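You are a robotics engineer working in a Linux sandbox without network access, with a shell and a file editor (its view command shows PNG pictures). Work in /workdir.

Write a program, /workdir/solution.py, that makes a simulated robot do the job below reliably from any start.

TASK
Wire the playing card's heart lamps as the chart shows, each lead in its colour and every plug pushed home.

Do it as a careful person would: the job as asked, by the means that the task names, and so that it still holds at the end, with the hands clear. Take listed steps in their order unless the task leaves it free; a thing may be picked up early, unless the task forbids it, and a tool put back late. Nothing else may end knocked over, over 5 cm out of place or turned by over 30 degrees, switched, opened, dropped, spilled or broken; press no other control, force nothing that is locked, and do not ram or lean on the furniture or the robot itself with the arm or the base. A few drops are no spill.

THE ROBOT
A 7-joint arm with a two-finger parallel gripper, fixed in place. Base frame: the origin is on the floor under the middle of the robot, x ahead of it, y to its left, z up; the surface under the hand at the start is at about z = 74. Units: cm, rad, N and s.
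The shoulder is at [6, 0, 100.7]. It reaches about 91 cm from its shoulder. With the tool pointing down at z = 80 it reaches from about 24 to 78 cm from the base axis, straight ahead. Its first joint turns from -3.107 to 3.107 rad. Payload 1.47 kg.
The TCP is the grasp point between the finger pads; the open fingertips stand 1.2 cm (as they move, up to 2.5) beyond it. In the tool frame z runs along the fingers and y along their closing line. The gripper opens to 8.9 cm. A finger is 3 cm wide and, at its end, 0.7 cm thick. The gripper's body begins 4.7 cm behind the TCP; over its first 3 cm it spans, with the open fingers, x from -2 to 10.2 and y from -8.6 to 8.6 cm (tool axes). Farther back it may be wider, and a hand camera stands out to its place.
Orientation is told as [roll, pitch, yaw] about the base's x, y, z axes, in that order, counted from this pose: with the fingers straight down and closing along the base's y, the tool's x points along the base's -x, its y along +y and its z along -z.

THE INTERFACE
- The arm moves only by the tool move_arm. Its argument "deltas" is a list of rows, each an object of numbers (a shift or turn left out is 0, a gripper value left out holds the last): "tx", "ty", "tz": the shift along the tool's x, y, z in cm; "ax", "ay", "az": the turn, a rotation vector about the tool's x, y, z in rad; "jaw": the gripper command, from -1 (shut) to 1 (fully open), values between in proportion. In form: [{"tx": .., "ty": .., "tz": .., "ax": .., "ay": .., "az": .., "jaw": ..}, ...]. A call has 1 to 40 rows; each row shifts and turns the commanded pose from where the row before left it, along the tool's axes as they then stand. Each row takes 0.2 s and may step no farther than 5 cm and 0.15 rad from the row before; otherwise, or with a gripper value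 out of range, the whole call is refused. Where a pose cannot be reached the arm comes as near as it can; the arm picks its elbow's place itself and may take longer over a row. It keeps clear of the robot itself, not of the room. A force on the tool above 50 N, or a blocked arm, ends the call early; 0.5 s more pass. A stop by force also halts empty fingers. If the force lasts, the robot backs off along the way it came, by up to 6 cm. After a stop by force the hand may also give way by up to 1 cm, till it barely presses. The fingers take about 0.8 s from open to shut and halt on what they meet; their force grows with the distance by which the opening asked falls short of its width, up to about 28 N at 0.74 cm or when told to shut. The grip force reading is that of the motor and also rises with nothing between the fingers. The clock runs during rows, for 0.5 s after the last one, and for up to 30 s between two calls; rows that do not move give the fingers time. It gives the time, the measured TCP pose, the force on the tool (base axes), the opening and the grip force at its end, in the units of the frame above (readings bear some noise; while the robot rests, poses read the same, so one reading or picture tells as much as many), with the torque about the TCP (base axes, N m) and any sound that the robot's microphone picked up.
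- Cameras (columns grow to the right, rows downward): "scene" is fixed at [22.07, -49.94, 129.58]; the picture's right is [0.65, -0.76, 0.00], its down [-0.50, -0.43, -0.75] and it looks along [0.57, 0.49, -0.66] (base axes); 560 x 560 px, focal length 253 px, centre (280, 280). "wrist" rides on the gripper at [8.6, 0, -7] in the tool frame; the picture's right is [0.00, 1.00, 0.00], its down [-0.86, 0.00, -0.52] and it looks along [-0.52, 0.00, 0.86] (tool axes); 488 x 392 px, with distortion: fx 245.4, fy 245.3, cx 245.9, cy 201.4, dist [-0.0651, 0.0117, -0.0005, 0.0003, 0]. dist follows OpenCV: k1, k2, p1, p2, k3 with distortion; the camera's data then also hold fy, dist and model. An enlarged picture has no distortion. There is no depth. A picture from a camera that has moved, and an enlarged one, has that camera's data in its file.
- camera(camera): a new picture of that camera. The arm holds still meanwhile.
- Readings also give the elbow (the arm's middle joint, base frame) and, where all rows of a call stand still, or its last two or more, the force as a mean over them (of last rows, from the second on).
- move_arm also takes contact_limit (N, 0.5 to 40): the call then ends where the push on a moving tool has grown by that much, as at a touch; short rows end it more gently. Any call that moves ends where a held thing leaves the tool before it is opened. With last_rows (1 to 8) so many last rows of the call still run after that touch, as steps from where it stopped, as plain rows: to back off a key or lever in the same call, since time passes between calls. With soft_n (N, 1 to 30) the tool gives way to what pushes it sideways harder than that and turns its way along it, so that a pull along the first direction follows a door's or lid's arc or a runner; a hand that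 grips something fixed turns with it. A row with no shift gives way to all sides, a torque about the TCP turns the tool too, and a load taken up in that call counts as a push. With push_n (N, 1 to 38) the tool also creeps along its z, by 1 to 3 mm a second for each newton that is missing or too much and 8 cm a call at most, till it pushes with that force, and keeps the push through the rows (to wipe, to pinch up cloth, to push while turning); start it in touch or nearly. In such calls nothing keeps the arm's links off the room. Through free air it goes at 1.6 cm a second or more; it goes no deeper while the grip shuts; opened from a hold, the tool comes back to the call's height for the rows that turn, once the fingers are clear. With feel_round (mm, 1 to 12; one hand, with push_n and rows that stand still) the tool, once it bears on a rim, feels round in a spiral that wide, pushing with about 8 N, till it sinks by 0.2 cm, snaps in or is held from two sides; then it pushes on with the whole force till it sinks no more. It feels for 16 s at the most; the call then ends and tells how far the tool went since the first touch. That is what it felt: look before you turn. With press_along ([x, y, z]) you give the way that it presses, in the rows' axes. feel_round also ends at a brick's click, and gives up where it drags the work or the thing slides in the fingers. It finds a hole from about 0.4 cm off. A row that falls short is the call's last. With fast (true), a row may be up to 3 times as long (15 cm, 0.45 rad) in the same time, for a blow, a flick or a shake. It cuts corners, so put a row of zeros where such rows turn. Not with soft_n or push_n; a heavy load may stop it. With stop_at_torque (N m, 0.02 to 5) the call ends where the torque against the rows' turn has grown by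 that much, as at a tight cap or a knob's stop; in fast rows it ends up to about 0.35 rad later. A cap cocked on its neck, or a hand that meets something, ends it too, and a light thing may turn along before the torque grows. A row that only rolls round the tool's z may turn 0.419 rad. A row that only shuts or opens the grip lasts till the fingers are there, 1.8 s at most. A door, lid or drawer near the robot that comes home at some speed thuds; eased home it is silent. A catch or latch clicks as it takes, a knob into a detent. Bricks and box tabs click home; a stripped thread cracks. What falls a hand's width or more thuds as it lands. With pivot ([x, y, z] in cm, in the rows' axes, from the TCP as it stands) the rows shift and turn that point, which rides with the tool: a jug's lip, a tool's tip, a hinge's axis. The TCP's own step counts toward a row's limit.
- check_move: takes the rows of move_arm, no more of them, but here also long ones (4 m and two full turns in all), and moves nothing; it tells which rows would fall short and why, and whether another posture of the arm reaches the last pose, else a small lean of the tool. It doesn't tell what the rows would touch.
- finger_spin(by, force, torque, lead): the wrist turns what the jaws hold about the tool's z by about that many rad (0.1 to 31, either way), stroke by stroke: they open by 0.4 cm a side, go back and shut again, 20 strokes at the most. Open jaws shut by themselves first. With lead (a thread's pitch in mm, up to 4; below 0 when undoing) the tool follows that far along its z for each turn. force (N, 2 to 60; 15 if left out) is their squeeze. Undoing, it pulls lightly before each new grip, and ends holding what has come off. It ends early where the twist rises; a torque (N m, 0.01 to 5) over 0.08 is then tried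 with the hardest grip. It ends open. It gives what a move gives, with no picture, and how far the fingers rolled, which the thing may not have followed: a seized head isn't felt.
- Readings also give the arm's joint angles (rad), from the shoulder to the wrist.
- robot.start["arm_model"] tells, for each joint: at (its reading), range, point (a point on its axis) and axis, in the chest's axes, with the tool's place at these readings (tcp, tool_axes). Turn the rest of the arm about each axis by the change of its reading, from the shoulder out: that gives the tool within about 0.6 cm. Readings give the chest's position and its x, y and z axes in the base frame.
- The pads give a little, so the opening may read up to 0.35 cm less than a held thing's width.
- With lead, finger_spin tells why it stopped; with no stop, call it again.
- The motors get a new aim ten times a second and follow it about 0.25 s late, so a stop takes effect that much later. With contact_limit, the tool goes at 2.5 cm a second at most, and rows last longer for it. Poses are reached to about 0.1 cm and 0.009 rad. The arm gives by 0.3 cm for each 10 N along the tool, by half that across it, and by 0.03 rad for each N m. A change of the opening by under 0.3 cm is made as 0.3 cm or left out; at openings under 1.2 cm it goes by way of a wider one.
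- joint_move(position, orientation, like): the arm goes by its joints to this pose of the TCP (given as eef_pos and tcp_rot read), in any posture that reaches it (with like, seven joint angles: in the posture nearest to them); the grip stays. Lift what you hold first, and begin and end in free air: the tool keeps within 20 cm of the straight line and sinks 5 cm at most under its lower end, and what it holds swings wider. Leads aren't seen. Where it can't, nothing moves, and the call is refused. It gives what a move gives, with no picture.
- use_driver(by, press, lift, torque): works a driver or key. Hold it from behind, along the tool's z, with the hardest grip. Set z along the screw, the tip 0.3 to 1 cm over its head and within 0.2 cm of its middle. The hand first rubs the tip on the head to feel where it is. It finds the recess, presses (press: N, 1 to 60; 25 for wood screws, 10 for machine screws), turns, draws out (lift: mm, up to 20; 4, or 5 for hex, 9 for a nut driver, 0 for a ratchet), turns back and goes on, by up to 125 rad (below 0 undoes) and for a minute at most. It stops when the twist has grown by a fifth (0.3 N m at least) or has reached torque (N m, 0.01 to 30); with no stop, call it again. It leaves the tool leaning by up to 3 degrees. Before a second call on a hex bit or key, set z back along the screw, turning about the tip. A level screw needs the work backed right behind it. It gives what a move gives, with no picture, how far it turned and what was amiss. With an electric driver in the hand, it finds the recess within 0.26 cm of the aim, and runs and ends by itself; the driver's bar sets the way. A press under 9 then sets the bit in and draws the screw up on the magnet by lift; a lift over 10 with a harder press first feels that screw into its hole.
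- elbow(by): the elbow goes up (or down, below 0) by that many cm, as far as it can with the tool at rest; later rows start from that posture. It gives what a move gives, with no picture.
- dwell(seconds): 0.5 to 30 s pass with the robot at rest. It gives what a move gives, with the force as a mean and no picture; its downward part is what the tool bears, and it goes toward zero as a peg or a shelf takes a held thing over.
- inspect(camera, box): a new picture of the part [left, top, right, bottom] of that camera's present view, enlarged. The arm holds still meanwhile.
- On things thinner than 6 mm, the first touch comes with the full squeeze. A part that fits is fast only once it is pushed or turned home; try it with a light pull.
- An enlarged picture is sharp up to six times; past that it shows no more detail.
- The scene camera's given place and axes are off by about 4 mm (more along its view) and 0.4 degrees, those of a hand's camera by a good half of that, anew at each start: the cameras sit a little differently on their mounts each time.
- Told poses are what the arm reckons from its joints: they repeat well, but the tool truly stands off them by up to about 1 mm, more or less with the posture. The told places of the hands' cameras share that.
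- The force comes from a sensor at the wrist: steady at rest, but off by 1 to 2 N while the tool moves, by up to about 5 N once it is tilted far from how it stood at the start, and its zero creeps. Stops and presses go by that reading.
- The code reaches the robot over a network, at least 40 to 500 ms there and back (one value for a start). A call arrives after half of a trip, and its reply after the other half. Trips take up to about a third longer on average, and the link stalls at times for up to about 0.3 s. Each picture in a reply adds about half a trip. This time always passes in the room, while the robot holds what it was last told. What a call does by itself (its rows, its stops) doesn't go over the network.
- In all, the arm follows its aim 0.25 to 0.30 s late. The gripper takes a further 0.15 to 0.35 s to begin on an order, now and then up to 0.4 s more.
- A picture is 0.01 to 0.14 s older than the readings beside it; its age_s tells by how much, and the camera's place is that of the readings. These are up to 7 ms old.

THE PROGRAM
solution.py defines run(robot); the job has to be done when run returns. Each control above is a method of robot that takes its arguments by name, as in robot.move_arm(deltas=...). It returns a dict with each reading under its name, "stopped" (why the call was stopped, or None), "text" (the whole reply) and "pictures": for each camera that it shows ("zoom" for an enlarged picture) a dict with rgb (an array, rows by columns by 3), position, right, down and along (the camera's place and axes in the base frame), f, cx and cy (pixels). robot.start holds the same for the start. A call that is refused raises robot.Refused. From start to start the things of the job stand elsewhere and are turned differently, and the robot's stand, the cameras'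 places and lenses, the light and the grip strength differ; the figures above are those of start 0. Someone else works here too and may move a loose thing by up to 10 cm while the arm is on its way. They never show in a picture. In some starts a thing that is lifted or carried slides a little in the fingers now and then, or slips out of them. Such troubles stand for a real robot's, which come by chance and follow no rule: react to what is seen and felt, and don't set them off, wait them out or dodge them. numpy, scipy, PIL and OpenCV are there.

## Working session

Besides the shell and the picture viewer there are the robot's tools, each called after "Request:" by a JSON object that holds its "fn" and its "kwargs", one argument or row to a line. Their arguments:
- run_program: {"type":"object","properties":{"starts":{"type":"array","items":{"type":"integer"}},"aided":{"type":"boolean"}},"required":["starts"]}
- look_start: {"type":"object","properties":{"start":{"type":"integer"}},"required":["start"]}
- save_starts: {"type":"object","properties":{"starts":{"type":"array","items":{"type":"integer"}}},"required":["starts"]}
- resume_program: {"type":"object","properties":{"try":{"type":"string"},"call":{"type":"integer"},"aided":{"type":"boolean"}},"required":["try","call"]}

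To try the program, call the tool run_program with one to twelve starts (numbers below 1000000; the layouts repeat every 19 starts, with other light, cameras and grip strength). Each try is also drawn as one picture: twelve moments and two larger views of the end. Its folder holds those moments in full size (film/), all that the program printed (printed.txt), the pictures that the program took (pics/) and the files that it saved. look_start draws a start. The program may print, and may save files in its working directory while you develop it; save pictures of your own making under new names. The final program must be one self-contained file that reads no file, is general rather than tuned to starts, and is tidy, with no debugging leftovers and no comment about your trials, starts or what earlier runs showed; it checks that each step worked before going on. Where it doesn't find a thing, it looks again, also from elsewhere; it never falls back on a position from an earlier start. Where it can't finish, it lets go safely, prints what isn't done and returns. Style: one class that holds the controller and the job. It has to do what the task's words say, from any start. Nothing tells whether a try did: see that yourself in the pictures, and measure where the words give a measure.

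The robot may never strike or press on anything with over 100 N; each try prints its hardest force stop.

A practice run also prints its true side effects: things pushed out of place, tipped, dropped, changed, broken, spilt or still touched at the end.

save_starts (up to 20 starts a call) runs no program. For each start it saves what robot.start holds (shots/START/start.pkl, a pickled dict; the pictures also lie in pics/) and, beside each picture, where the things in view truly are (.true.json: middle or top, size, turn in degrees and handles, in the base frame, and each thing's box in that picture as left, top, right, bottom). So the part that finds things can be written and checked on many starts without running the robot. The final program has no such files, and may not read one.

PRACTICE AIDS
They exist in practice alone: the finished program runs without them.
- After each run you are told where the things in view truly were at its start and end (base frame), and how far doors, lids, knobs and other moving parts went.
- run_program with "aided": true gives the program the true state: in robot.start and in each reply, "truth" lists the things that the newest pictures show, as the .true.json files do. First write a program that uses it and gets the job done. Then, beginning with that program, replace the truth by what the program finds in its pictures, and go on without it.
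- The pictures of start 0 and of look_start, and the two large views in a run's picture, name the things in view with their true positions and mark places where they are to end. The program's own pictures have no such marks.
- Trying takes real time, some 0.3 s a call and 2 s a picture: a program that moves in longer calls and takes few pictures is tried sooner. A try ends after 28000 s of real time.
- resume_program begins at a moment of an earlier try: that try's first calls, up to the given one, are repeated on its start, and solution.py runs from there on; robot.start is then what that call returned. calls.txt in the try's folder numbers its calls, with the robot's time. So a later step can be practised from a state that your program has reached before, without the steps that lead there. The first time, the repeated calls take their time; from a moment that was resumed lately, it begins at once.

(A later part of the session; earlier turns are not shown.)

View /workdir/tmp/scenes0.png

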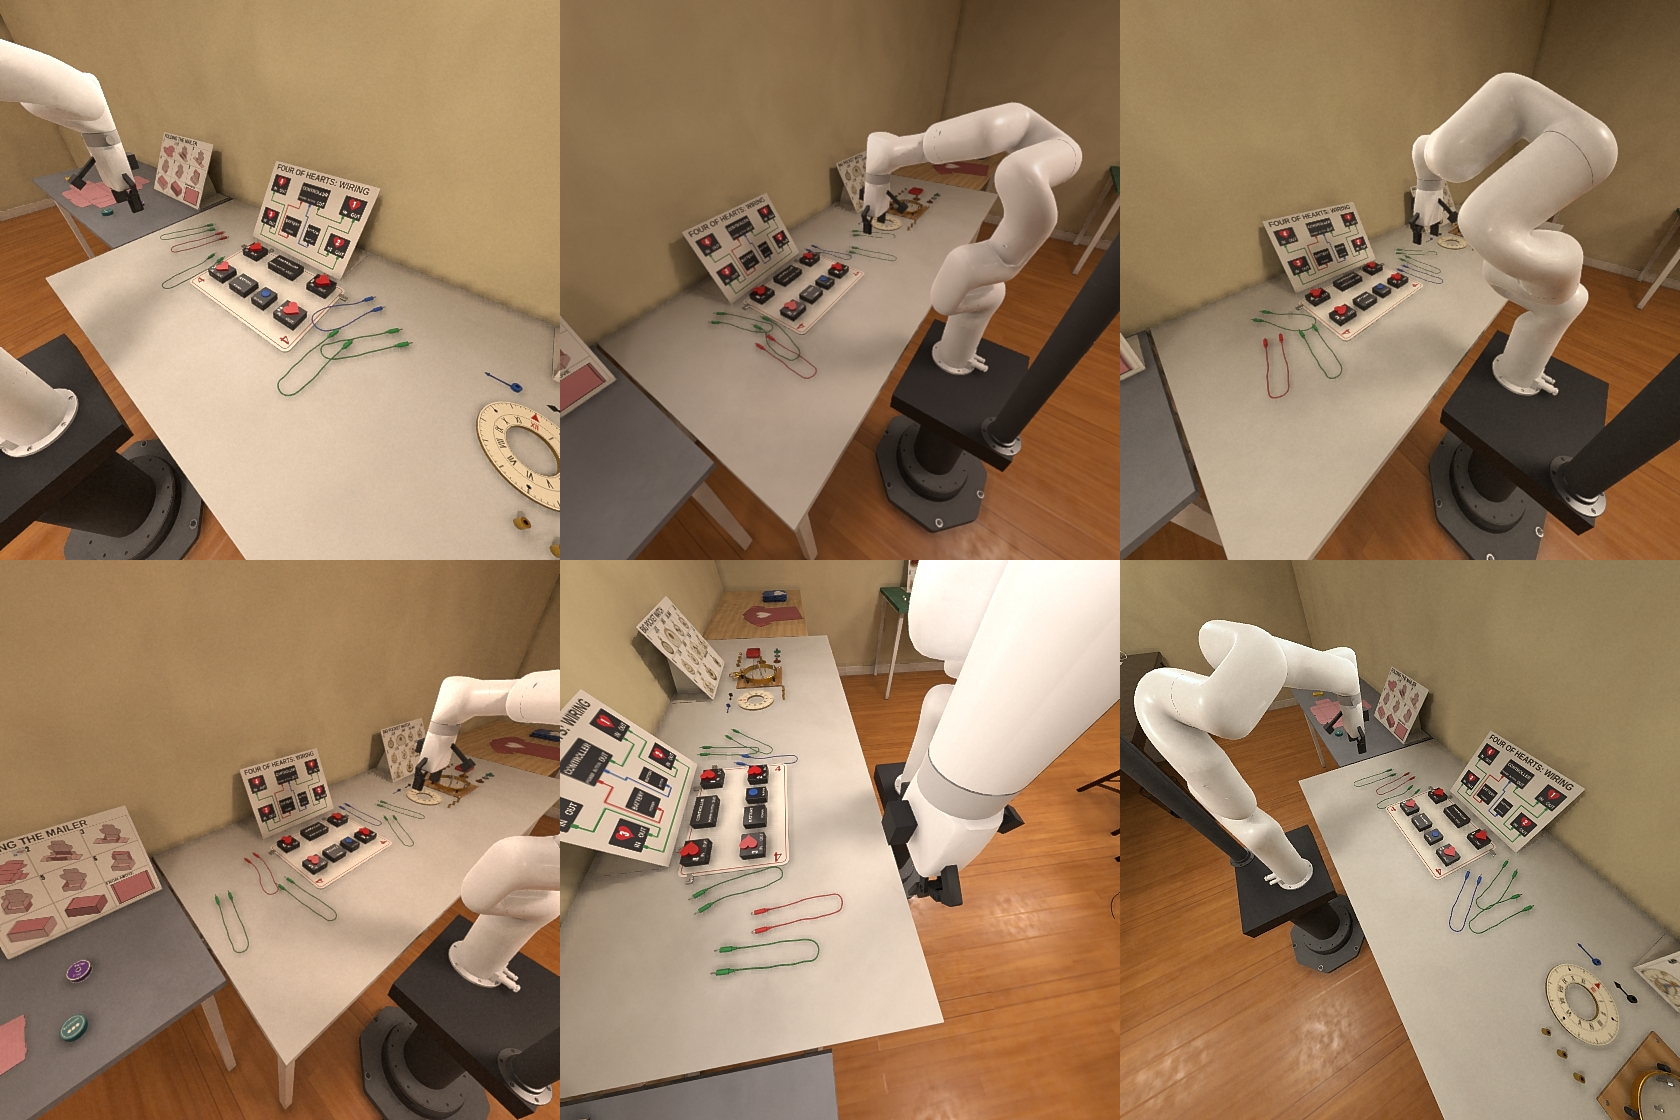

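```bash
cd /workdir; cat > base.py <<'EOF'
import numpy as np, cv2, pickle
from scipy.spatial.transform import Rotation as Rot
R0=np.diag([-1.,1.,-1.])
def rpy2R(r): return Rot.from_euler('xyz',r).as_matrix()@R0
def R2rpy(R): return Rot.from_matrix(R@R0.T).as_euler('xyz')
class Ctl:
    def __init__(s,robot):
        s.r=robot; s.upd(robot.start); s.n=0
    def upd(s,o):
        s.o=o; s.p=np.array(o['eef_pos'],float); s.R=rpy2R(o['tcp_rot']); return o
    def rows(s,p,R,step=4.5,turn=0.14,p0=None,R0_=None):
        p0=s.p if p0 is None else p0; Ra=s.R if R0_ is None else R0_
        rv=Rot.from_matrix(Ra.T@R).as_rotvec(); d=np.array(p)-p0
        n=max(1,int(np.ceil(max(np.linalg.norm(d)/step,np.linalg.norm(rv)/turn))))
        out=[]
        for i in range(n):
            Ri=Ra@Rot.from_rotvec(rv*i/n).as_matrix(); t=Ri.T@d/n; a=rv/n
            out.append(dict(tx=t[0],ty=t[1],tz=t[2],ax=a[0],ay=a[1],az=a[2]))
        return [{k:float(v) for k,v in r.items()} for r in out]
    def go(s,p,R,jaw=None,**kw):
        rows=s.rows(p,R,kw.pop('step',4.5))
        if jaw is not None: rows[0]['jaw']=jaw
        while rows:
            o=s.upd(s.r.move_arm(deltas=rows[:40],**kw)); rows=rows[40:]
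            if o['stopped']: print('STOP',o['stopped']); break
        print('go',np.round(p,2),'->',o['eef_pos'],o['tcp_rot'],o['force'],o['joint angles'],o['clock'])
        return o
    def save(s,name,pic):
        pickle.dump(pic,open(name+'.pkl','wb'))
EOF
cat > ex1.py <<'EOF'
def run(robot):
    c=Ctl(robot)
    o=c.go([58,-3,102],rpy2R([0,0,0]))
    print(o['text']); print(o.keys(), o['pictures'].keys())
    o=robot.inspect(camera='wrist',box=[120,100,370,350]); print(o['text'], {k:(v if k!='rgb' else v.shape) for k,v in o['pictures']['zoom'].items()})
    o=c.go([66,-3,102],rpy2R([0,-0.5,0]))
    o=robot.inspect(camera='wrist',box=[120,50,370,300])
    o=c.go([60,-3,95],rpy2R([0,0.5,0]))
    o=robot.inspect(camera='wrist',box=[120,50,370,300])
    o=c.go([60,-3,88],rpy2R([0,0,0]))
    o=robot.inspect(camera='wrist',box=[160,100,330,270])
    o=c.go([66,17,82],rpy2R([0,0,0]))
    o=robot.inspect(camera='wrist',box=[160,80,330,250])
    o=robot.inspect(camera='scene',box=[190,150,390,350])
EOF
cat base.py ex1.py > solution.py
```

```text
(no output)
```

Request:
{"fn": "run_program", "kwargs": {
  "starts": [0],
  "aided": true
}}

```text
start 0: the program ran to its end; ended at 12 s after 11 calls; force stops 0; side effects: none; picture: runs/002_start0/film.png
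truly, at the start (base frame, cm): red lead middle [64.6, 31.9, 74.2]; red plug middle [76.5, 29.9, 74.6], turned -110.0 degrees; red plug middle [75.0, 25.7, 74.6], turned -110.0 degrees; blue lead middle [69.3, -31.5, 74.5]; blue plug middle [80.9, -35.1, 74.6], turned -119.0 degrees; blue plug middle [78.8, -38.9, 74.6], turned -119.0 degrees; green lead middle [50.8, -34.2, 74.3]; green plug middle [63.2, -33.7, 74.6], turned -102.0 degrees; green plug middle [62.4, -38.2, 74.6], turned -98.0 degrees; green lead middle [63.2, -39.9, 74.2]; green plug middle [74.1, -45.5, 74.6], turned -127.0 degrees; green plug middle [71.5, -49.0, 74.6], turned -127.0 degrees; green lead middle [52.3, 17.3, 74.2]; green plug middle [64.1, 19.5, 74.6], turned -82.0 degrees; green plug middle [64.7, 15.2, 74.6], turned -82.0 degrees; green lead middle [66.6, 42.3, 74.2]
truly, at the end (base frame, cm): red lead middle [64.6, 31.9, 74.2]; red plug middle [76.5, 29.9, 74.6], turned -110.0 degrees; red plug middle [75.0, 25.7, 74.6], turned -110.0 degrees; blue lead middle [69.3, -31.5, 74.5]; blue plug middle [80.9, -35.1, 74.6], turned -119.0 degrees; blue plug middle [78.8, -38.9, 74.6], turned -119.0 degrees; green lead middle [50.8, -34.2, 74.3]; green plug middle [63.2, -33.7, 74.6], turned -102.0 degrees; green plug middle [62.4, -38.2, 74.6], turned -98.0 degrees; green lead middle [63.2, -39.9, 74.2]; green plug middle [74.1, -45.5, 74.6], turned -127.0 degrees; green plug middle [71.5, -49.0, 74.6], turned -127.0 degrees; green lead middle [52.3, 17.3, 74.2]; green plug middle [64.1, 19.5, 74.6], turned -82.0 degrees; green plug middle [64.7, 15.2, 74.6], turned -82.0 degrees; green lead middle [66.6, 42.3, 74.2]
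go [ 58  -3 102] -> [57.98, -2.8, 101.98] [-0.002, -0.002, 0.0] [-0.3, -0.2, 0.0] [-0.89, 0.227, 0.932, 1.712, -0.188, 1.297, -3.06] 3.3
clock: 3.3
eef_pos: [57.98, -2.8, 101.98]
tcp_rot: [-0.002, -0.002, 0.0]
force: [-0.3, -0.2, 0.0]
ft_torque: [0.03, -0.04, 0.01]
opening: 8.89
gripper_force: 0.0
joint angles: [-0.89, 0.227, 0.932, 1.712, -0.188, 1.297, -3.06]
elbow: [15.29, -4.8, 128.61]
joints allow a turn about the tool's z of: [6.109, 0.0]
chest position: [-0.01, 0.01, 100.7]
chest axes: [[1.0, 0.0, 0.0], [0.0, 1.0, 0.0], [0.0, 0.0, 1.0]]
dict_keys(['stopped', 'text', 'clock', 'eef_pos', 'tcp_rot', 'force', 'ft_torque', 'opening', 'gripper_force', 'joint angles', 'elbow', "joints allow a turn about the tool's z of", 'chest position', 'chest axes', 'truth', 'pictures']) dict_keys([])
1.51 times; it has an f, cx and cy of its own {'position': array([ 49.45,  -2.81, 108.98]), 'right': array([ 9.0e-04,  1.0e+00, -1.9e-03]), 'down': array([8.549e-01, 3.000e-04, 5.188e-01]), 'along': array([ 0.5188, -0.0021, -0.8549]), 'f': 370.9, 'cx': 245.5, 'cy': 157.5, 'age_s': 0.023, 'rgb': (392, 488, 3)}
go [ 66  -3 102] -> [66.0, -3.16, 102.03] [0.003, -0.494, -0.003] [0.2, -0.9, -0.7] [-1.1, 0.187, 1.089, 1.963, -0.237, 0.606, -3.037] 5.7
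go [60 -3 95] -> [60.04, -3.01, 95.03] [0.002, 0.494, 0.004] [0.3, 0.4, 0.1] [-0.412, 0.88, 0.761, 0.942, -0.468, 1.979, -2.948] 8.1
go [60 -3 88] -> [60.0, -3.03, 87.99] [-0.003, 0.003, -0.002] [0.4, -0.1, -0.2] [-0.848, 0.494, 0.909, 1.861, -0.461, 1.016, -2.883] 9.9
go [66 17 82] -> [66.04, 16.97, 81.97] [-0.005, 0.005, -0.005] [0.0, 0.0, -0.1] [-0.281, 0.848, 0.778, 1.475, -0.641, 1.089, -2.505] 11.8
```

```bash
cd /workdir; ls -R runs/002_start0; cat runs/002_start0/calls.txt; cat > mont.py <<'EOF'
import sys
from PIL import Image, ImageDraw
def mont(files,out,cols=3,scale=1,rot=False):
    ims=[Image.open(f).convert('RGB') for f in files]
    w=max(i.width for i in ims); h=max(i.height for i in ims)
    rows=(len(ims)+cols-1)//cols
    W=Image.new('RGB',(w*cols,h*rows))
    for j,im in enumerate(ims):
        if rot: im=im.rotate(180)
        ImageDraw.Draw(im).text((3,3),files[j].split('/')[-1],fill=(255,0,255))
        W.paste(im,((j%cols)*w,(j//cols)*h))
    if scale!=1: W=W.resize((int(W.width*scale),int(W.height*scale)),Image.LANCZOS)
    W.save(out)
if __name__=='__main__':
    mont(sys.argv[4:],'tmp/m.png',int(sys.argv[1]),float(sys.argv[2]),int(sys.argv[3]))
EOF
python3 mont.py 3 1.2 1 runs/002_start0/pics/*.png
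```

```text
runs/002_start0:
calls.txt
film
film.png
pics
printed.txt
solution.py

runs/002_start0/film:
00_0s.png
01_0s.png
02_6s.png
03_6s.png
04_6s.png
05_6s.png
06_12s.png
07_12s.png
08_12s.png
09_12s.png
10_12s.png
11_12s.png

runs/002_start0/pics:
000_scene.json
000_scene.png
000_wrist.json
000_wrist.png
002_zoom.json
002_zoom.png
005_zoom.json
005_zoom.png
007_zoom.json
007_zoom.png
009_zoom.json
009_zoom.png
012_zoom.json
012_zoom.png
013_zoom.json
013_zoom.png
1 3.3 s move_arm
2 3.4 s inspect
3 5.7 s move_arm
4 5.8 s inspect
5 8.1 s move_arm
6 8.3 s inspect
7 9.9 s move_arm
8 10.1 s inspect
9 11.8 s move_arm
10 11.9 s inspect
11 12.1 s inspect
```

View /workdir/tmp/m.png

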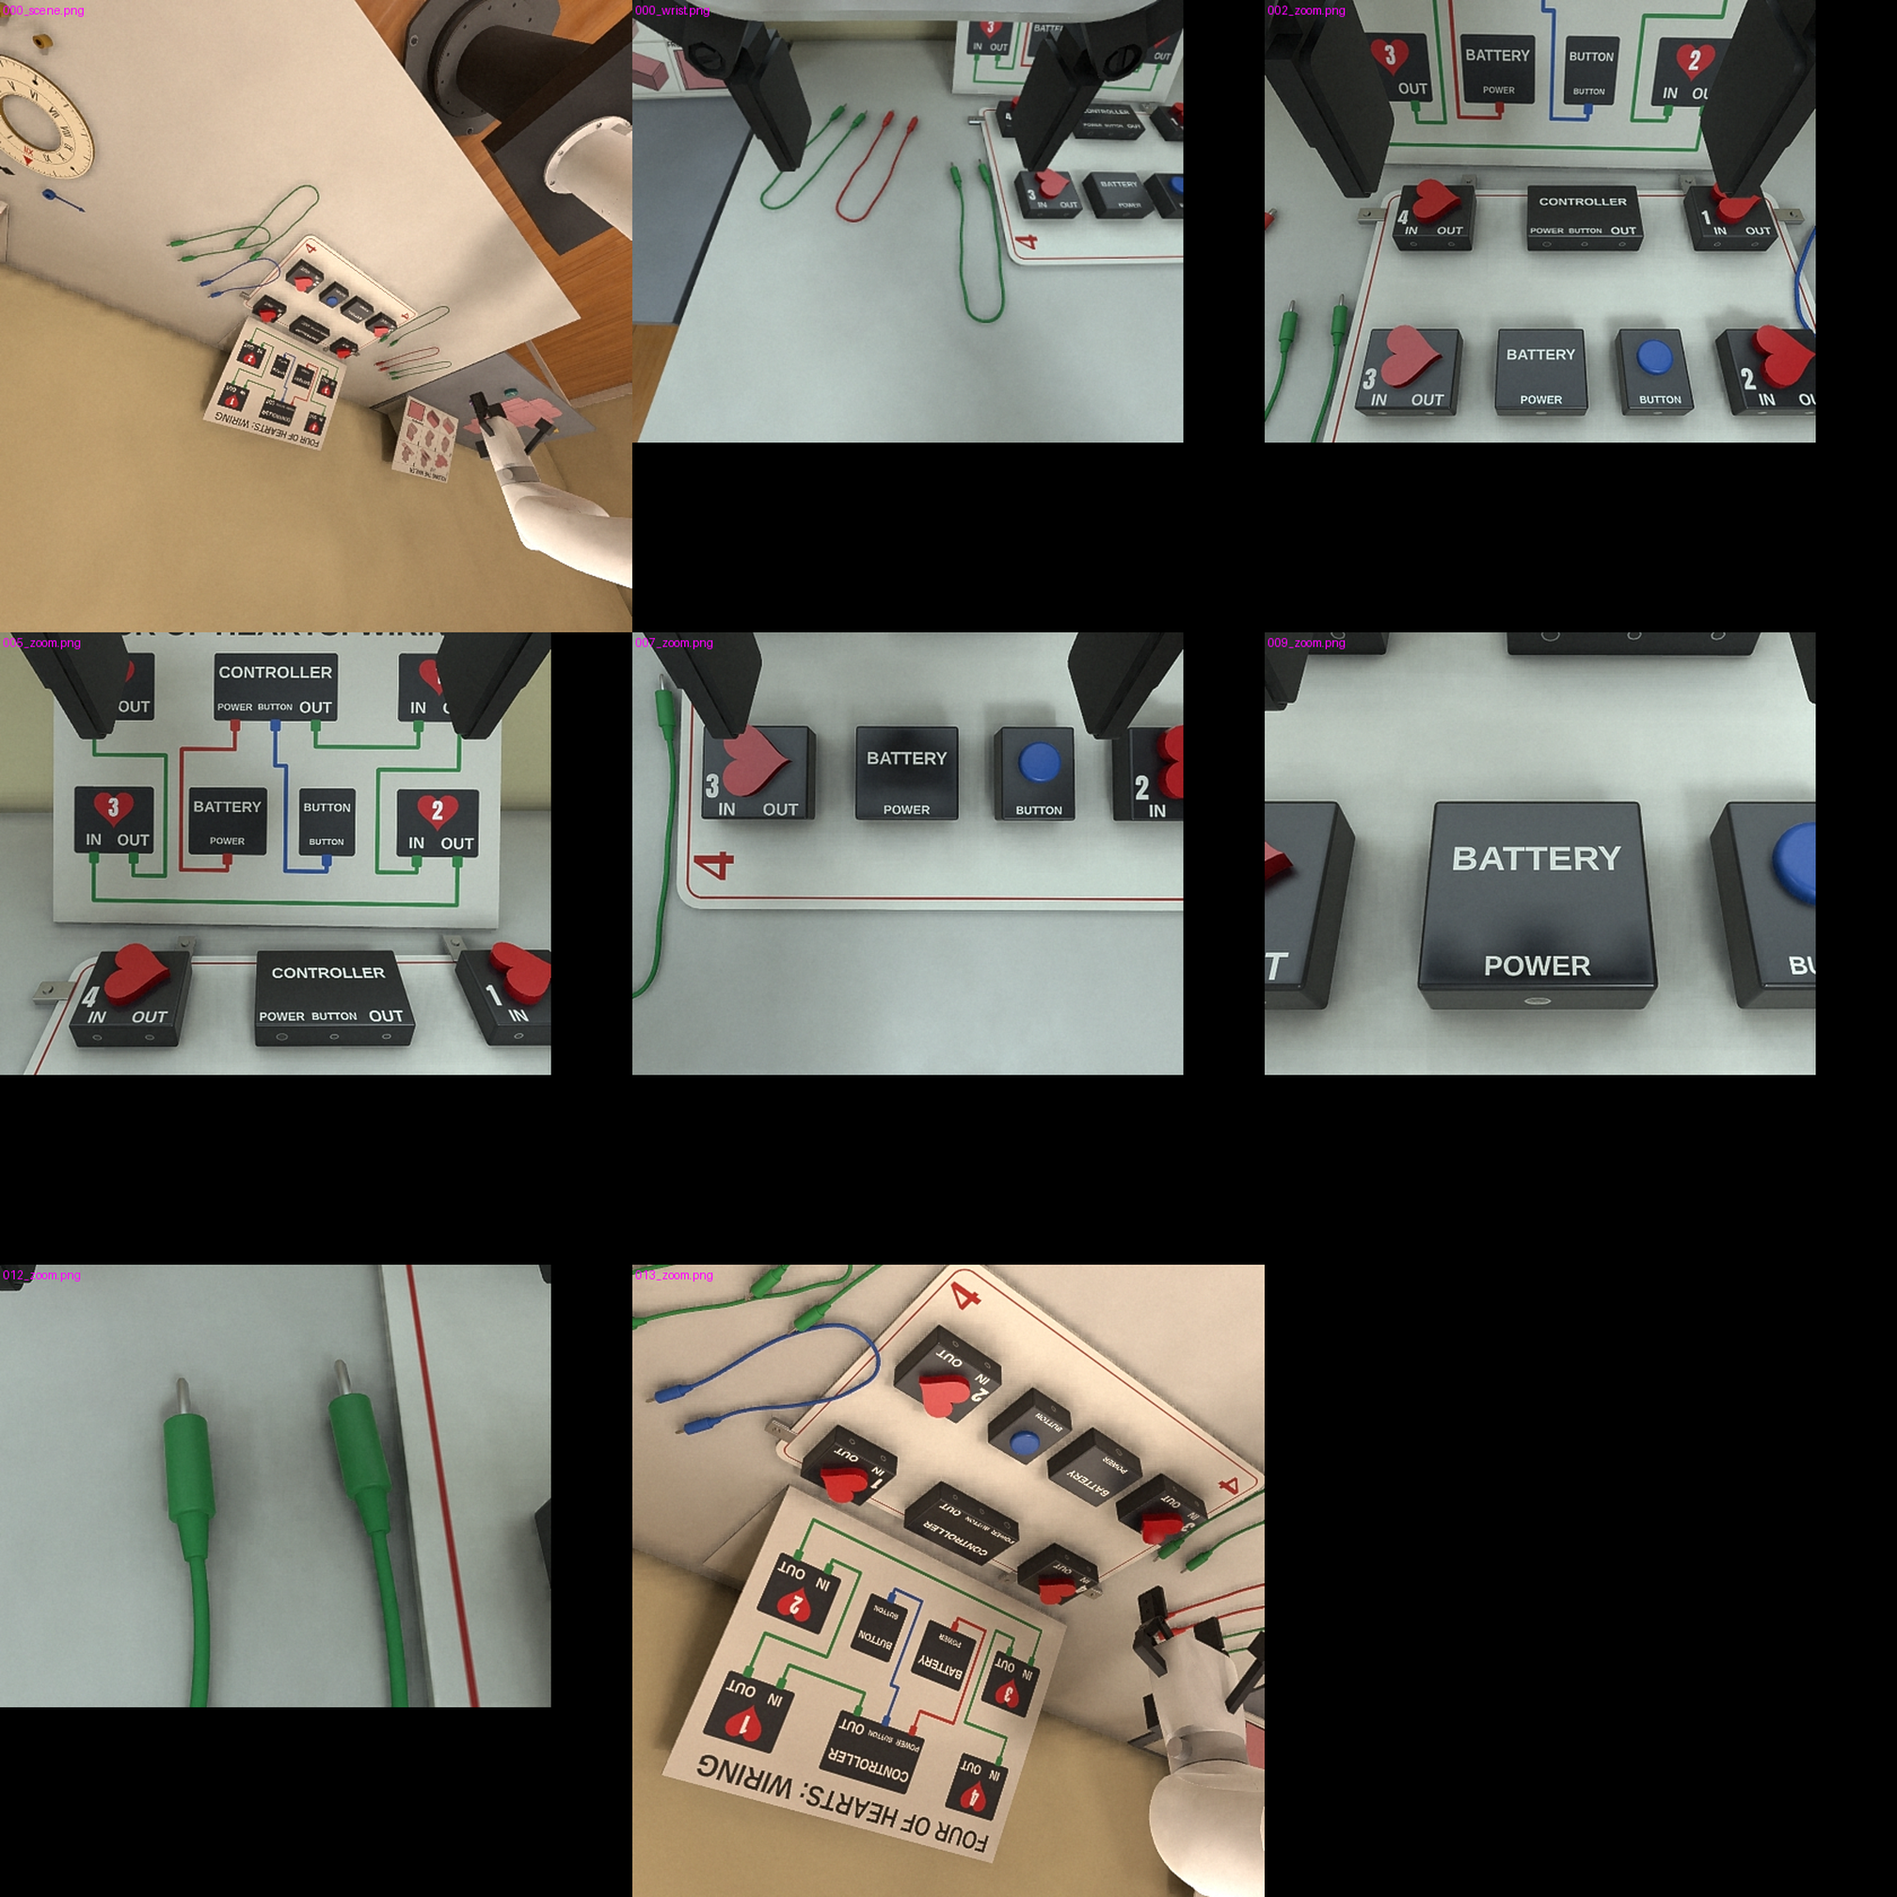

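```bash
cd /workdir; cat > kin.py <<'EOF'
import numpy as np, pickle
from scipy.spatial.transform import Rotation as Rot
from base import *
class Kin:
    def __init__(s,st):
        m=st['arm_model']; s.at=np.array(m['at']); s.rng=np.array(m['range']); c=np.array(st['chest position'])
        s.pt=np.array(m['point'])+c; s.ax=np.array(m['axis']); s.ax/=np.linalg.norm(s.ax,axis=1)[:,None]
        s.tcp=np.array(m['tcp'])+c; s.R=np.array(m['tool_axes']).T
    def fk(s,q):
        R=np.eye(3); t=np.zeros(3); P=[];A=[]
        for i in range(7):
            p=R@s.pt[i]+t; a=R@s.ax[i]; P.append(p);A.append(a)
            Ri=Rot.from_rotvec(a*(q[i]-s.at[i])).as_matrix()
            R=Ri@R; t=Ri@(t-p)+p
        p=R@s.tcp+t; A=np.array(A);P=np.array(P)
        J=np.vstack([np.cross(A,p-P).T,A.T*30])
        return p,R@s.R,J,P
    def ik(s,p,R,q0,it=100):
        q=np.array(q0,float)
        for k in range(it):
            pp,RR,J,_=s.fk(q)
            e=np.r_[p-pp,Rot.from_matrix(R@RR.T).as_rotvec()*30]
            if np.linalg.norm(e)<0.01: break
            dq=J.T@np.linalg.solve(J@J.T+1.0*np.eye(6),e)
            dq*=min(1,0.3/np.abs(dq).max())
            q=np.clip(q+dq,s.rng[:,0],s.rng[:,1])
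        return q,np.linalg.norm(e)
if __name__=='__main__':
    st=pickle.load(open('shots/0/start.pkl','rb')); k=Kin(st)
    print(k.fk([-0.848, 0.494, 0.909, 1.861, -0.461, 1.016, -2.883])[:2])
    print(k.fk(np.zeros(7))[3],k.fk(np.zeros(7))[:2])
    for z in (77,85,95):
      for tilt in (0,0.1,0.2,0.3,0.4,0.5,0.7,0.9):
        q=[0,0.5,0,1.5,0,1.0,-2.8]
        for x in np.arange(60,100,0.5):
            q2,e=k.ik(np.array([x,0,z]),rpy2R([0,-tilt,0])@Rot.from_rotvec([0,0,0.4]).as_matrix(),q)
            if e>0.05: break
            q=q2
        print(z,tilt,x-0.5,np.round(q,2))
    for i in range(0,19,3):
        st=pickle.load(open(f'shots/{i}/start.pkl','rb')); print(st['joint angles'],st['arm_model']['point'][0])
EOF
python3 kin.py; cat runs/002_start0/pics/005_zoom.json
```

```text
(array([59.94042513, -3.06912912, 87.9476223 ]), array([[-0.99998858,  0.00255159, -0.00420699],
       [ 0.00257022,  0.99998752, -0.00432188],
       [ 0.00419607, -0.00433308, -0.9999825 ]]))
[[ 5.99000000e+00  1.00000000e-02  1.00700000e+02]
 [ 5.99000000e+00  1.00000000e-02  1.00700000e+02]
 [ 5.98819639e+00  1.51284322e-02  1.30001948e+02]
 [ 1.12405643e+01  3.77109363e-03  1.30000261e+02]
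 [ 3.49447489e+00  8.17034543e-03  1.64255454e+02]
 [ 3.49447489e+00  8.17034543e-03  1.64255454e+02]
 [-4.10051806e+00  1.59557693e-02  1.73951114e+02]] (array([-4.09616301e+00,  2.01807175e-02,  1.88931129e+02]), array([[-1.00000068e+00,  5.81708302e-05,  5.55196530e-05],
       [-5.86100302e-05, -1.00000016e+00,  1.45629249e-05],
       [ 5.53605066e-05,  1.49996874e-05,  1.00000068e+00]]))
77 0 78.5 [ 0.    1.38 -0.01  0.4   0.01  1.36 -2.74]
77 0.1 80.5 [ 0.    1.27 -0.01  0.62  0.01  1.15 -2.74]
77 0.2 83.0 [ 0.    1.32 -0.01  0.57  0.01  1.06 -2.74]
77 0.3 85.0 [ 0.    1.31 -0.01  0.62  0.01  0.91 -2.74]
77 0.4 87.0 [ 0.    1.34 -0.01  0.61  0.01  0.79 -2.75]
77 0.5 89.0 [ 0.    1.41 -0.01  0.53  0.01  0.7  -2.75]
77 0.7 91.5 [ 0.01  1.43 -0.02  0.61  0.03  0.4  -2.76]
77 0.9 93.0 [ 0.01  1.51 -0.02  0.6   0.05  0.13 -2.77]
85 0 77.5 [ 0.    1.14 -0.01  0.61  0.01  1.39 -2.74]
85 0.1 80.0 [ 0.    1.15 -0.01  0.62  0.01  1.27 -2.74]
85 0.2 82.5 [ 0.    1.17 -0.01  0.61  0.01  1.16 -2.74]
85 0.3 85.0 [ 0.    1.22 -0.01  0.55  0.01  1.06 -2.74]
85 0.4 87.0 [ 0.    1.22 -0.01  0.61  0.01  0.91 -2.74]
85 0.5 89.0 [ 0.    1.25 -0.01  0.6   0.01  0.79 -2.74]
85 0.7 92.5 [ 0.01  1.37 -0.02  0.49  0.03  0.58 -2.75]
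85 0.9 94.5 [ 0.01  1.42 -0.04  0.53  0.06  0.29 -2.77]
95 0 75.5 [ 0.    1.03 -0.01  0.53  0.01  1.59 -2.74]
95 0.1 78.0 [ 0.    1.   -0.01  0.6   0.01  1.44 -2.74]
95 0.2 81.0 [ 0.    1.13 -0.01  0.4   0.    1.41 -2.74]
95 0.3 83.5 [ 0.    1.12 -0.01  0.46  0.01  1.26 -2.74]
95 0.4 86.0 [ 0.    1.18 -0.    0.4   0.    1.17 -2.74]
95 0.5 88.0 [ 0.    1.12 -0.    0.56  0.    0.97 -2.74]
95 0.7 92.0 [-0.    1.22  0.    0.49 -0.    0.74 -2.74]
95 0.9 94.5 [-0.    1.23  0.01  0.6  -0.01  0.41 -2.74]
[0.426, 0.028, 0.164, 1.932, -0.005, 1.182, -2.55] [6.0, 0.0, 0.0]
[-0.761, -0.243, 0.215, 1.988, 0.051, 1.389, 2.58] [6.0, 0.0, 0.0]
[1.386, -0.871, -0.881, 2.225, -0.63, 1.564, -2.414] [6.0, 0.0, 0.0]
[0.855, 0.016, 0.033, 1.852, -0.002, 1.274, -2.257] [6.0, 0.0, 0.0]
[1.424, -0.768, -0.892, 2.07, -0.572, 1.611, -2.471] [6.0, 0.0, 0.0]
[1.213, -0.635, -0.609, 2.154, -0.347, 1.534, -2.428] [6.0, 0.0, 0.0]
[0.579, -0.101, -0.059, 2.019, -0.007, 1.222, -2.62] [6.0, 0.0, 0.0]
{"position": [55.21, -3.22, 104.15], "right": [0.0011, 1.0, 0.0024], "down": [0.5081, -0.0027, 0.8612], "along": [0.8612, 0.0002, -0.5081], "f": 371.1, "cx": 245.5, "cy": 238.2, "age_s": 0.02}
```

View /workdir/runs/002_start0/film.png

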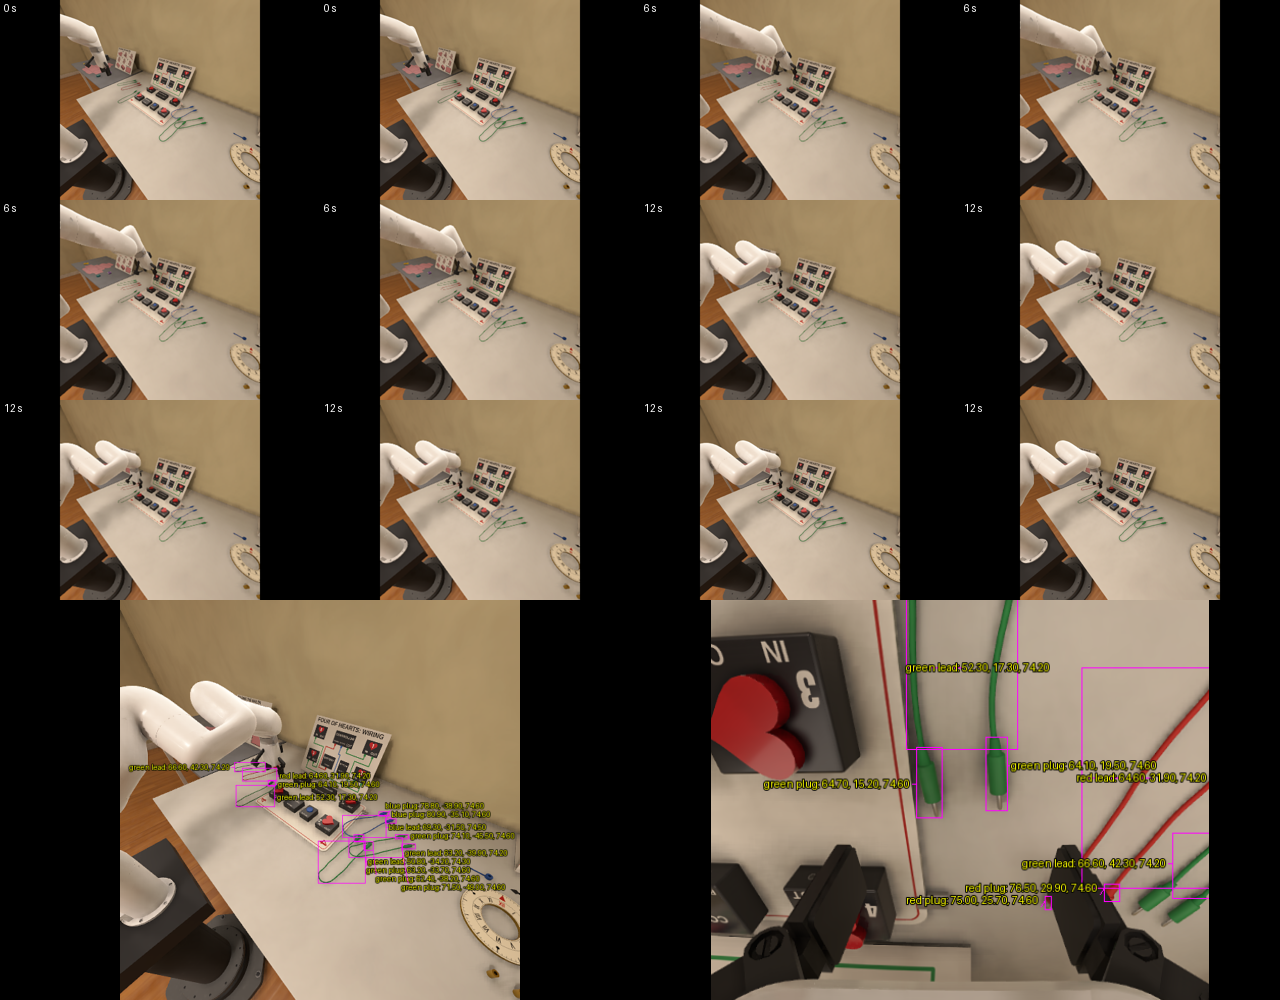

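```bash
cd /workdir; cat > ex2.py <<'EOF'
def run(robot):
    import time
    c=Ctl(robot)
    sg=np.sign(robot.start['joint angles'][6])
    def jm(p,rpy,like):
        t=time.time()
        try:
            o=c.upd(robot.joint_move(position=list(p),orientation=list(rpy),like=like))
            print('jm',p,'->',o['eef_pos'],o['tcp_rot'],o['joint angles'],o['clock'],o['stopped'],round(time.time()-t,1))
        except robot.Refused as e: print('refused',e)
    P={}
    def pic(n,box=None):
        t=time.time()
        o=robot.camera(camera='wrist') if box is None else robot.inspect(camera='wrist',box=box)
        P[n]=list(o['pictures'].values())[0]; P[n]['o']={k:v for k,v in o.items() if k!='pictures'}
        print('pic',round(time.time()-t,1))
    rows=[{'jaw':-1}]
    c.upd(robot.move_arm(deltas=rows))
    jm([58,-32,102],[0,0.2,-0.45],[-0.5,0.4,0,1.4,0,1.3,3.0])
    pic('right')
    jm([55,-3,100],[0,0.2,0],[-0.8,0.4,0.9,1.5,-0.3,1.3,-2.9])
    pic('card')
    c.upd(robot.move_arm(deltas=[{'jaw':1}]))
    c.go([60,-3,104],rpy2R([0,-0.75,0]))
    pic('chart')
    c.go([52,-3,88],rpy2R([0,-0.4,0]))
    pic('front')
    c.upd(robot.move_arm(deltas=[{'jaw':-1}]))
    c.go([58,32,102],rpy2R([0,0.2,0.3]))
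    pic('left')
    pickle.dump(P,open('P.pkl','wb'))
EOF
cat base.py ex2.py > solution.py
```

```text
(no output)
```

Request:
{"fn": "run_program", "kwargs": {
  "starts": [0,1,2,3],
  "aided": true
}}

```text
start 0: the program ran to its end; ended at 27 s after 13 calls; force stops 0; side effects: none; picture: runs/003_start0/film.png
truly, at the start (base frame, cm): red lead middle [64.6, 31.9, 74.2]; red plug middle [76.5, 29.9, 74.6], turned -110.0 degrees; red plug middle [75.0, 25.7, 74.6], turned -110.0 degrees; blue lead middle [69.3, -31.5, 74.5]; blue plug middle [80.9, -35.1, 74.6], turned -119.0 degrees; blue plug middle [78.8, -38.9, 74.6], turned -119.0 degrees; green lead middle [50.8, -34.2, 74.3]; green plug middle [63.2, -33.7, 74.6], turned -102.0 degrees; green plug middle [62.4, -38.2, 74.6], turned -98.0 degrees; green lead middle [63.2, -39.9, 74.2]; green plug middle [74.1, -45.5, 74.6], turned -127.0 degrees; green plug middle [71.5, -49.0, 74.6], turned -127.0 degrees; green lead middle [52.3, 17.3, 74.2]; green plug middle [64.1, 19.5, 74.6], turned -82.0 degrees; green plug middle [64.7, 15.2, 74.6], turned -82.0 degrees; green lead middle [66.6, 42.3, 74.2]
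truly, at the end (base frame, cm): red lead middle [64.6, 31.9, 74.2]; red plug middle [76.5, 29.9, 74.6], turned -110.0 degrees; red plug middle [75.0, 25.7, 74.6], turned -110.0 degrees; blue lead middle [69.3, -31.5, 74.5]; blue plug middle [80.9, -35.1, 74.6], turned -119.0 degrees; blue plug middle [78.8, -38.9, 74.6], turned -119.0 degrees; green lead middle [50.8, -34.2, 74.3]; green plug middle [63.2, -33.7, 74.6], turned -102.0 degrees; green plug middle [62.4, -38.2, 74.6], turned -98.0 degrees; green lead middle [63.2, -39.9, 74.2]; green plug middle [74.1, -45.5, 74.6], turned -127.0 degrees; green plug middle [71.5, -49.0, 74.6], turned -127.0 degrees; green lead middle [52.3, 17.3, 74.2]; green plug middle [64.1, 19.5, 74.6], turned -82.0 degrees; green plug middle [64.7, 15.2, 74.6], turned -82.0 degrees; green lead middle [66.6, 42.3, 74.2]
jm [58, -32, 102] -> [57.97, -32.04, 101.99] [0.0, 0.201, -0.452] [-0.304, 0.915, -0.75, 0.611, 0.525, 1.932, 2.868] 8.5 None 5.3
pic 1.9
jm [55, -3, 100] -> [55.0, -3.03, 99.95] [-0.002, 0.202, -0.002] [-0.909, 0.374, 1.026, 1.634, -0.295, 1.52, -2.976] 16.1 None 5.9
pic 1.8
go [ 60  -3 104] -> [59.9, -2.96, 104.05] [0.002, -0.75, -0.002] [0.4, -0.9, -1.2] [-2.187, 0.365, 2.122, 2.344, -0.735, 0.302, -2.665] 20.2
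pic 1.0
go [52 -3 88] -> [52.07, -3.05, 87.99] [0.0, -0.405, 0.002] [-0.2, -0.6, -0.4] [-1.995, 0.255, 1.855, 2.55, -0.604, 0.309, -2.78] 22.0
pic 1.3
go [ 58  32 102] -> [58.01, 32.01, 101.94] [0.005, 0.202, 0.299] [0.1, 0.1, 0.2] [0.237, 0.942, 0.916, 0.63, -0.616, 1.939, -2.679] 27.0
pic 1.0

start 1: the program ran to its end; ended at 24 s after 13 calls; force stops 0; side effects: none; picture: runs/003_start1/film.png
truly, at the start (base frame, cm): red lead middle [46.4, 28.2, 74.2]; red plug middle [58.3, 30.0, 74.6], turned -92.0 degrees; red plug middle [58.2, 25.6, 74.6], turned -92.0 degrees; blue lead middle [70.3, -28.2, 74.2]; blue plug middle [82.0, -23.9, 74.6], turned -91.0 degrees; blue plug middle [81.9, -28.2, 74.6], turned -91.0 degrees; green lead middle [52.6, -38.5, 74.2]; green plug middle [63.9, -33.6, 74.6], turned -77.0 degrees; green plug middle [64.9, -37.9, 74.6], turned -77.0 degrees; green lead middle [61.6, -56.1, 74.2]; green plug middle [70.9, -48.8, 74.6], turned -53.0 degrees; green plug middle [73.5, -52.3, 74.6], turned -53.0 degrees; green lead middle [54.2, 24.7, 74.3]; green plug middle [65.4, 24.6, 74.6], turned -84.0 degrees; green plug middle [65.9, 20.2, 74.6], turned -84.0 degrees; green lead middle [69.1, 25.0, 74.3]
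truly, at the end (base frame, cm): red lead middle [46.4, 28.2, 74.2]; red plug middle [58.3, 30.0, 74.6], turned -92.0 degrees; red plug middle [58.2, 25.6, 74.6], turned -92.0 degrees; blue lead middle [70.3, -28.2, 74.2]; green lead middle [52.6, -38.5, 74.2]; green lead middle [54.2, 24.7, 74.3]; green plug middle [65.4, 24.6, 74.6], turned -84.0 degrees; green plug middle [65.9, 20.2, 74.6], turned -84.0 degrees; green lead middle [69.1, 25.0, 74.3]; green plug middle [79.2, 31.2, 74.6], turned -60.0 degrees; green plug middle [81.4, 27.4, 74.6], turned -60.0 degrees
jm [58, -32, 102] -> [58.04, -31.91, 101.98] [-0.003, 0.202, -0.448] [-0.304, 0.92, -0.75, 0.6, 0.525, 1.937, 2.868] 4.4 None 2.1
pic 1.4
jm [55, -3, 100] -> [55.02, -2.99, 100.02] [0.0, 0.199, 0.0] [-0.925, 0.38, 1.047, 1.634, -0.304, 1.522, -2.972] 11.9 None 5.9
pic 1.6
go [ 60  -3 104] -> [59.96, -2.99, 104.05] [0.0, -0.754, -0.002] [-0.3, 0.0, 0.2] [-2.187, 0.363, 2.121, 2.344, -0.742, 0.295, -2.66] 16.0
pic 1.2
go [52 -3 88] -> [51.93, -3.05, 87.97] [0.002, -0.4, 0.002] [-0.4, 0.1, 0.1] [-1.991, 0.264, 1.85, 2.55, -0.609, 0.318, -2.777] 17.7
pic 1.2
go [ 58  32 102] -> [58.11, 31.97, 102.02] [0.002, 0.204, 0.298] [-0.3, -0.1, -0.2] [0.253, 0.951, 0.913, 0.602, -0.625, 1.951, -2.686] 23.9
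pic 1.5

start 2: the program ran to its end; ended at 24 s after 13 calls; force stops 0; side effects: none; picture: runs/003_start2/film.png
truly, at the start (base frame, cm): red lead middle [56.4, 42.5, 74.2]; red plug middle [68.3, 40.5, 74.6], turned -110.0 degrees; red plug middle [66.8, 36.3, 74.6], turned -110.0 degrees; blue lead middle [54.4, -24.2, 74.2]; blue plug middle [66.1, -20.5, 74.6], turned -83.0 degrees; blue plug middle [66.7, -24.9, 74.6], turned -83.0 degrees; green lead middle [70.2, -42.5, 74.2]; green lead middle [60.0, -31.7, 74.2]; green lead middle [51.1, 31.1, 74.2]; green plug middle [63.4, 31.1, 74.6], turned -100.0 degrees; green plug middle [62.6, 26.8, 74.6], turned -100.0 degrees; green lead middle [71.6, 30.1, 74.2]; green plug middle [80.8, 38.0, 74.6], turned -59.0 degrees; green plug middle [83.0, 34.2, 74.6], turned -59.0 degrees
truly, at the end (base frame, cm): red lead middle [56.4, 42.5, 74.2]; red plug middle [68.3, 40.5, 74.6], turned -110.0 degrees; red plug middle [66.8, 36.3, 74.6], turned -110.0 degrees; blue lead middle [54.4, -24.2, 74.2]; green lead middle [70.2, -42.5, 74.2]; green lead middle [60.0, -31.7, 74.2]; green lead middle [51.1, 31.1, 74.2]; green plug middle [63.4, 31.1, 74.6], turned -100.0 degrees; green plug middle [62.6, 26.8, 74.6], turned -100.0 degrees; green lead middle [71.6, 30.1, 74.2]; green plug middle [80.8, 38.0, 74.6], turned -59.0 degrees; green plug middle [83.0, 34.2, 74.6], turned -59.0 degrees
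jm [58, -32, 102] -> [58.05, -31.99, 102.05] [-0.002, 0.204, -0.446] [-0.33, 0.927, -0.705, 0.569, 0.499, 1.948, 2.882] 4.9 None 2.3
pic 1.5
jm [55, -3, 100] -> [55.04, -3.06, 99.97] [0.0, 0.202, -0.003] [-0.918, 0.384, 1.042, 1.628, -0.304, 1.525, -2.969] 12.4 None 5.8
pic 1.7
go [ 60  -3 104] -> [60.01, -2.95, 104.04] [-0.002, -0.749, 0.009] [-0.1, 0.1, 0.4] [-2.175, 0.365, 2.112, 2.34, -0.733, 0.304, -2.677] 16.4
pic 1.4
go [52 -3 88] -> [51.95, -2.96, 88.01] [-0.002, -0.402, -0.002] [-0.2, 0.4, 0.3] [-1.997, 0.262, 1.859, 2.55, -0.621, 0.319, -2.759] 18.2
pic 1.3
go [ 58  32 102] -> [58.17, 31.92, 102.04] [-0.004, 0.197, 0.3] [0.6, -0.8, 0.6] [0.244, 0.935, 0.897, 0.63, -0.609, 1.934, -2.686] 23.7
pic 1.6

start 3: the program ran to its end; ended at 24 s after 13 calls; force stops 0; side effects: none; picture: runs/003_start3/film.png
truly, at the start (base frame, cm): red lead middle [66.8, 24.6, 74.2]; red plug middle [78.0, 25.1, 74.6], turned -83.0 degrees; red plug middle [78.6, 20.8, 74.6], turned -83.0 degrees; blue lead middle [70.8, -35.4, 74.2]; blue plug middle [82.9, -32.9, 74.6], turned -89.0 degrees; blue plug middle [83.0, -37.3, 74.6], turned -89.0 degrees; green lead middle [52.3, -37.1, 74.2]; green plug middle [63.6, -41.8, 74.6], turned -123.0 degrees; green plug middle [61.2, -45.5, 74.6], turned -123.0 degrees; green lead middle [61.5, -54.5, 74.2]; green plug middle [73.8, -53.6, 74.6], turned -75.0 degrees; green lead middle [47.7, 19.7, 74.2]; green plug middle [59.3, 23.5, 74.6], turned -82.0 degrees; green plug middle [60.0, 19.2, 74.6], turned -82.0 degrees; green lead middle [55.5, 44.3, 74.2]; green plug middle [67.8, 43.5, 74.6], turned -104.0 degrees
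truly, at the end (base frame, cm): red lead middle [66.8, 24.6, 74.2]; red plug middle [78.0, 25.1, 74.6], turned -83.0 degrees; red plug middle [78.6, 20.8, 74.6], turned -83.0 degrees; blue lead middle [70.8, -35.4, 74.2]; green lead middle [52.3, -37.1, 74.2]; green lead middle [47.7, 19.7, 74.2]; green plug middle [59.3, 23.5, 74.6], turned -82.0 degrees; green plug middle [60.0, 19.2, 74.6], turned -82.0 degrees; green lead middle [55.5, 44.3, 74.2]; green plug middle [67.8, 43.5, 74.6], turned -104.0 degrees; green plug middle [66.7, 39.2, 74.6], turned -104.0 degrees
jm [58, -32, 102] -> [58.09, -31.88, 101.95] [0.002, 0.2, -0.448] [-0.307, 0.909, -0.724, 0.616, 0.506, 1.927, 2.871] 4.2 None 2.0
pic 1.1
jm [55, -3, 100] -> [55.0, -3.0, 99.98] [0.002, 0.202, -0.004] [-0.92, 0.38, 1.042, 1.632, -0.3, 1.524, -2.971] 11.7 None 5.5
pic 1.3
go [ 60  -3 104] -> [59.92, -2.92, 103.99] [-0.007, -0.751, 0.005] [-1.7, -1.7, -0.7] [-2.194, 0.36, 2.128, 2.346, -0.74, 0.298, -2.665] 15.8
pic 1.3
go [52 -3 88] -> [52.07, -3.05, 88.04] [-0.002, -0.405, 0.003] [-1.0, -1.0, -0.2] [-1.979, 0.269, 1.84, 2.546, -0.635, 0.319, -2.758] 17.4
pic 1.2
go [ 58  32 102] -> [58.0, 31.91, 102.2] [0.003, 0.204, 0.305] [0.1, 0.6, 0.2] [0.251, 0.946, 0.911, 0.606, -0.62, 1.953, -2.693] 23.3
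pic 1.3
```

```bash
cd /workdir; ls runs/*; 
```

```text
runs/002_start0:
calls.txt
film
film.png
pics
printed.txt
solution.py

runs/003_start0:
P.pkl
calls.txt
film
film.png
pics
printed.txt
solution.py

runs/003_start1:
P.pkl
calls.txt
film
film.png
pics
printed.txt
solution.py

runs/003_start2:
P.pkl
calls.txt
film
film.png
pics
printed.txt
solution.py

runs/003_start3:
P.pkl
calls.txt
film
film.png
pics
printed.txt
solution.py
```

```bash
cd /workdir; ls runs/003_start0/pics; python3 mont.py 5 0.8 1 $(for i in 0 1 2 3; do ls runs/003_start$i/pics/*wrist.png | tail -5; done)
```

```text
000_scene.json
000_scene.png
000_wrist.json
000_wrist.png
004_wrist.json
004_wrist.png
007_wrist.json
007_wrist.png
010_wrist.json
010_wrist.png
013_wrist.json
013_wrist.png
016_wrist.json
016_wrist.png
```

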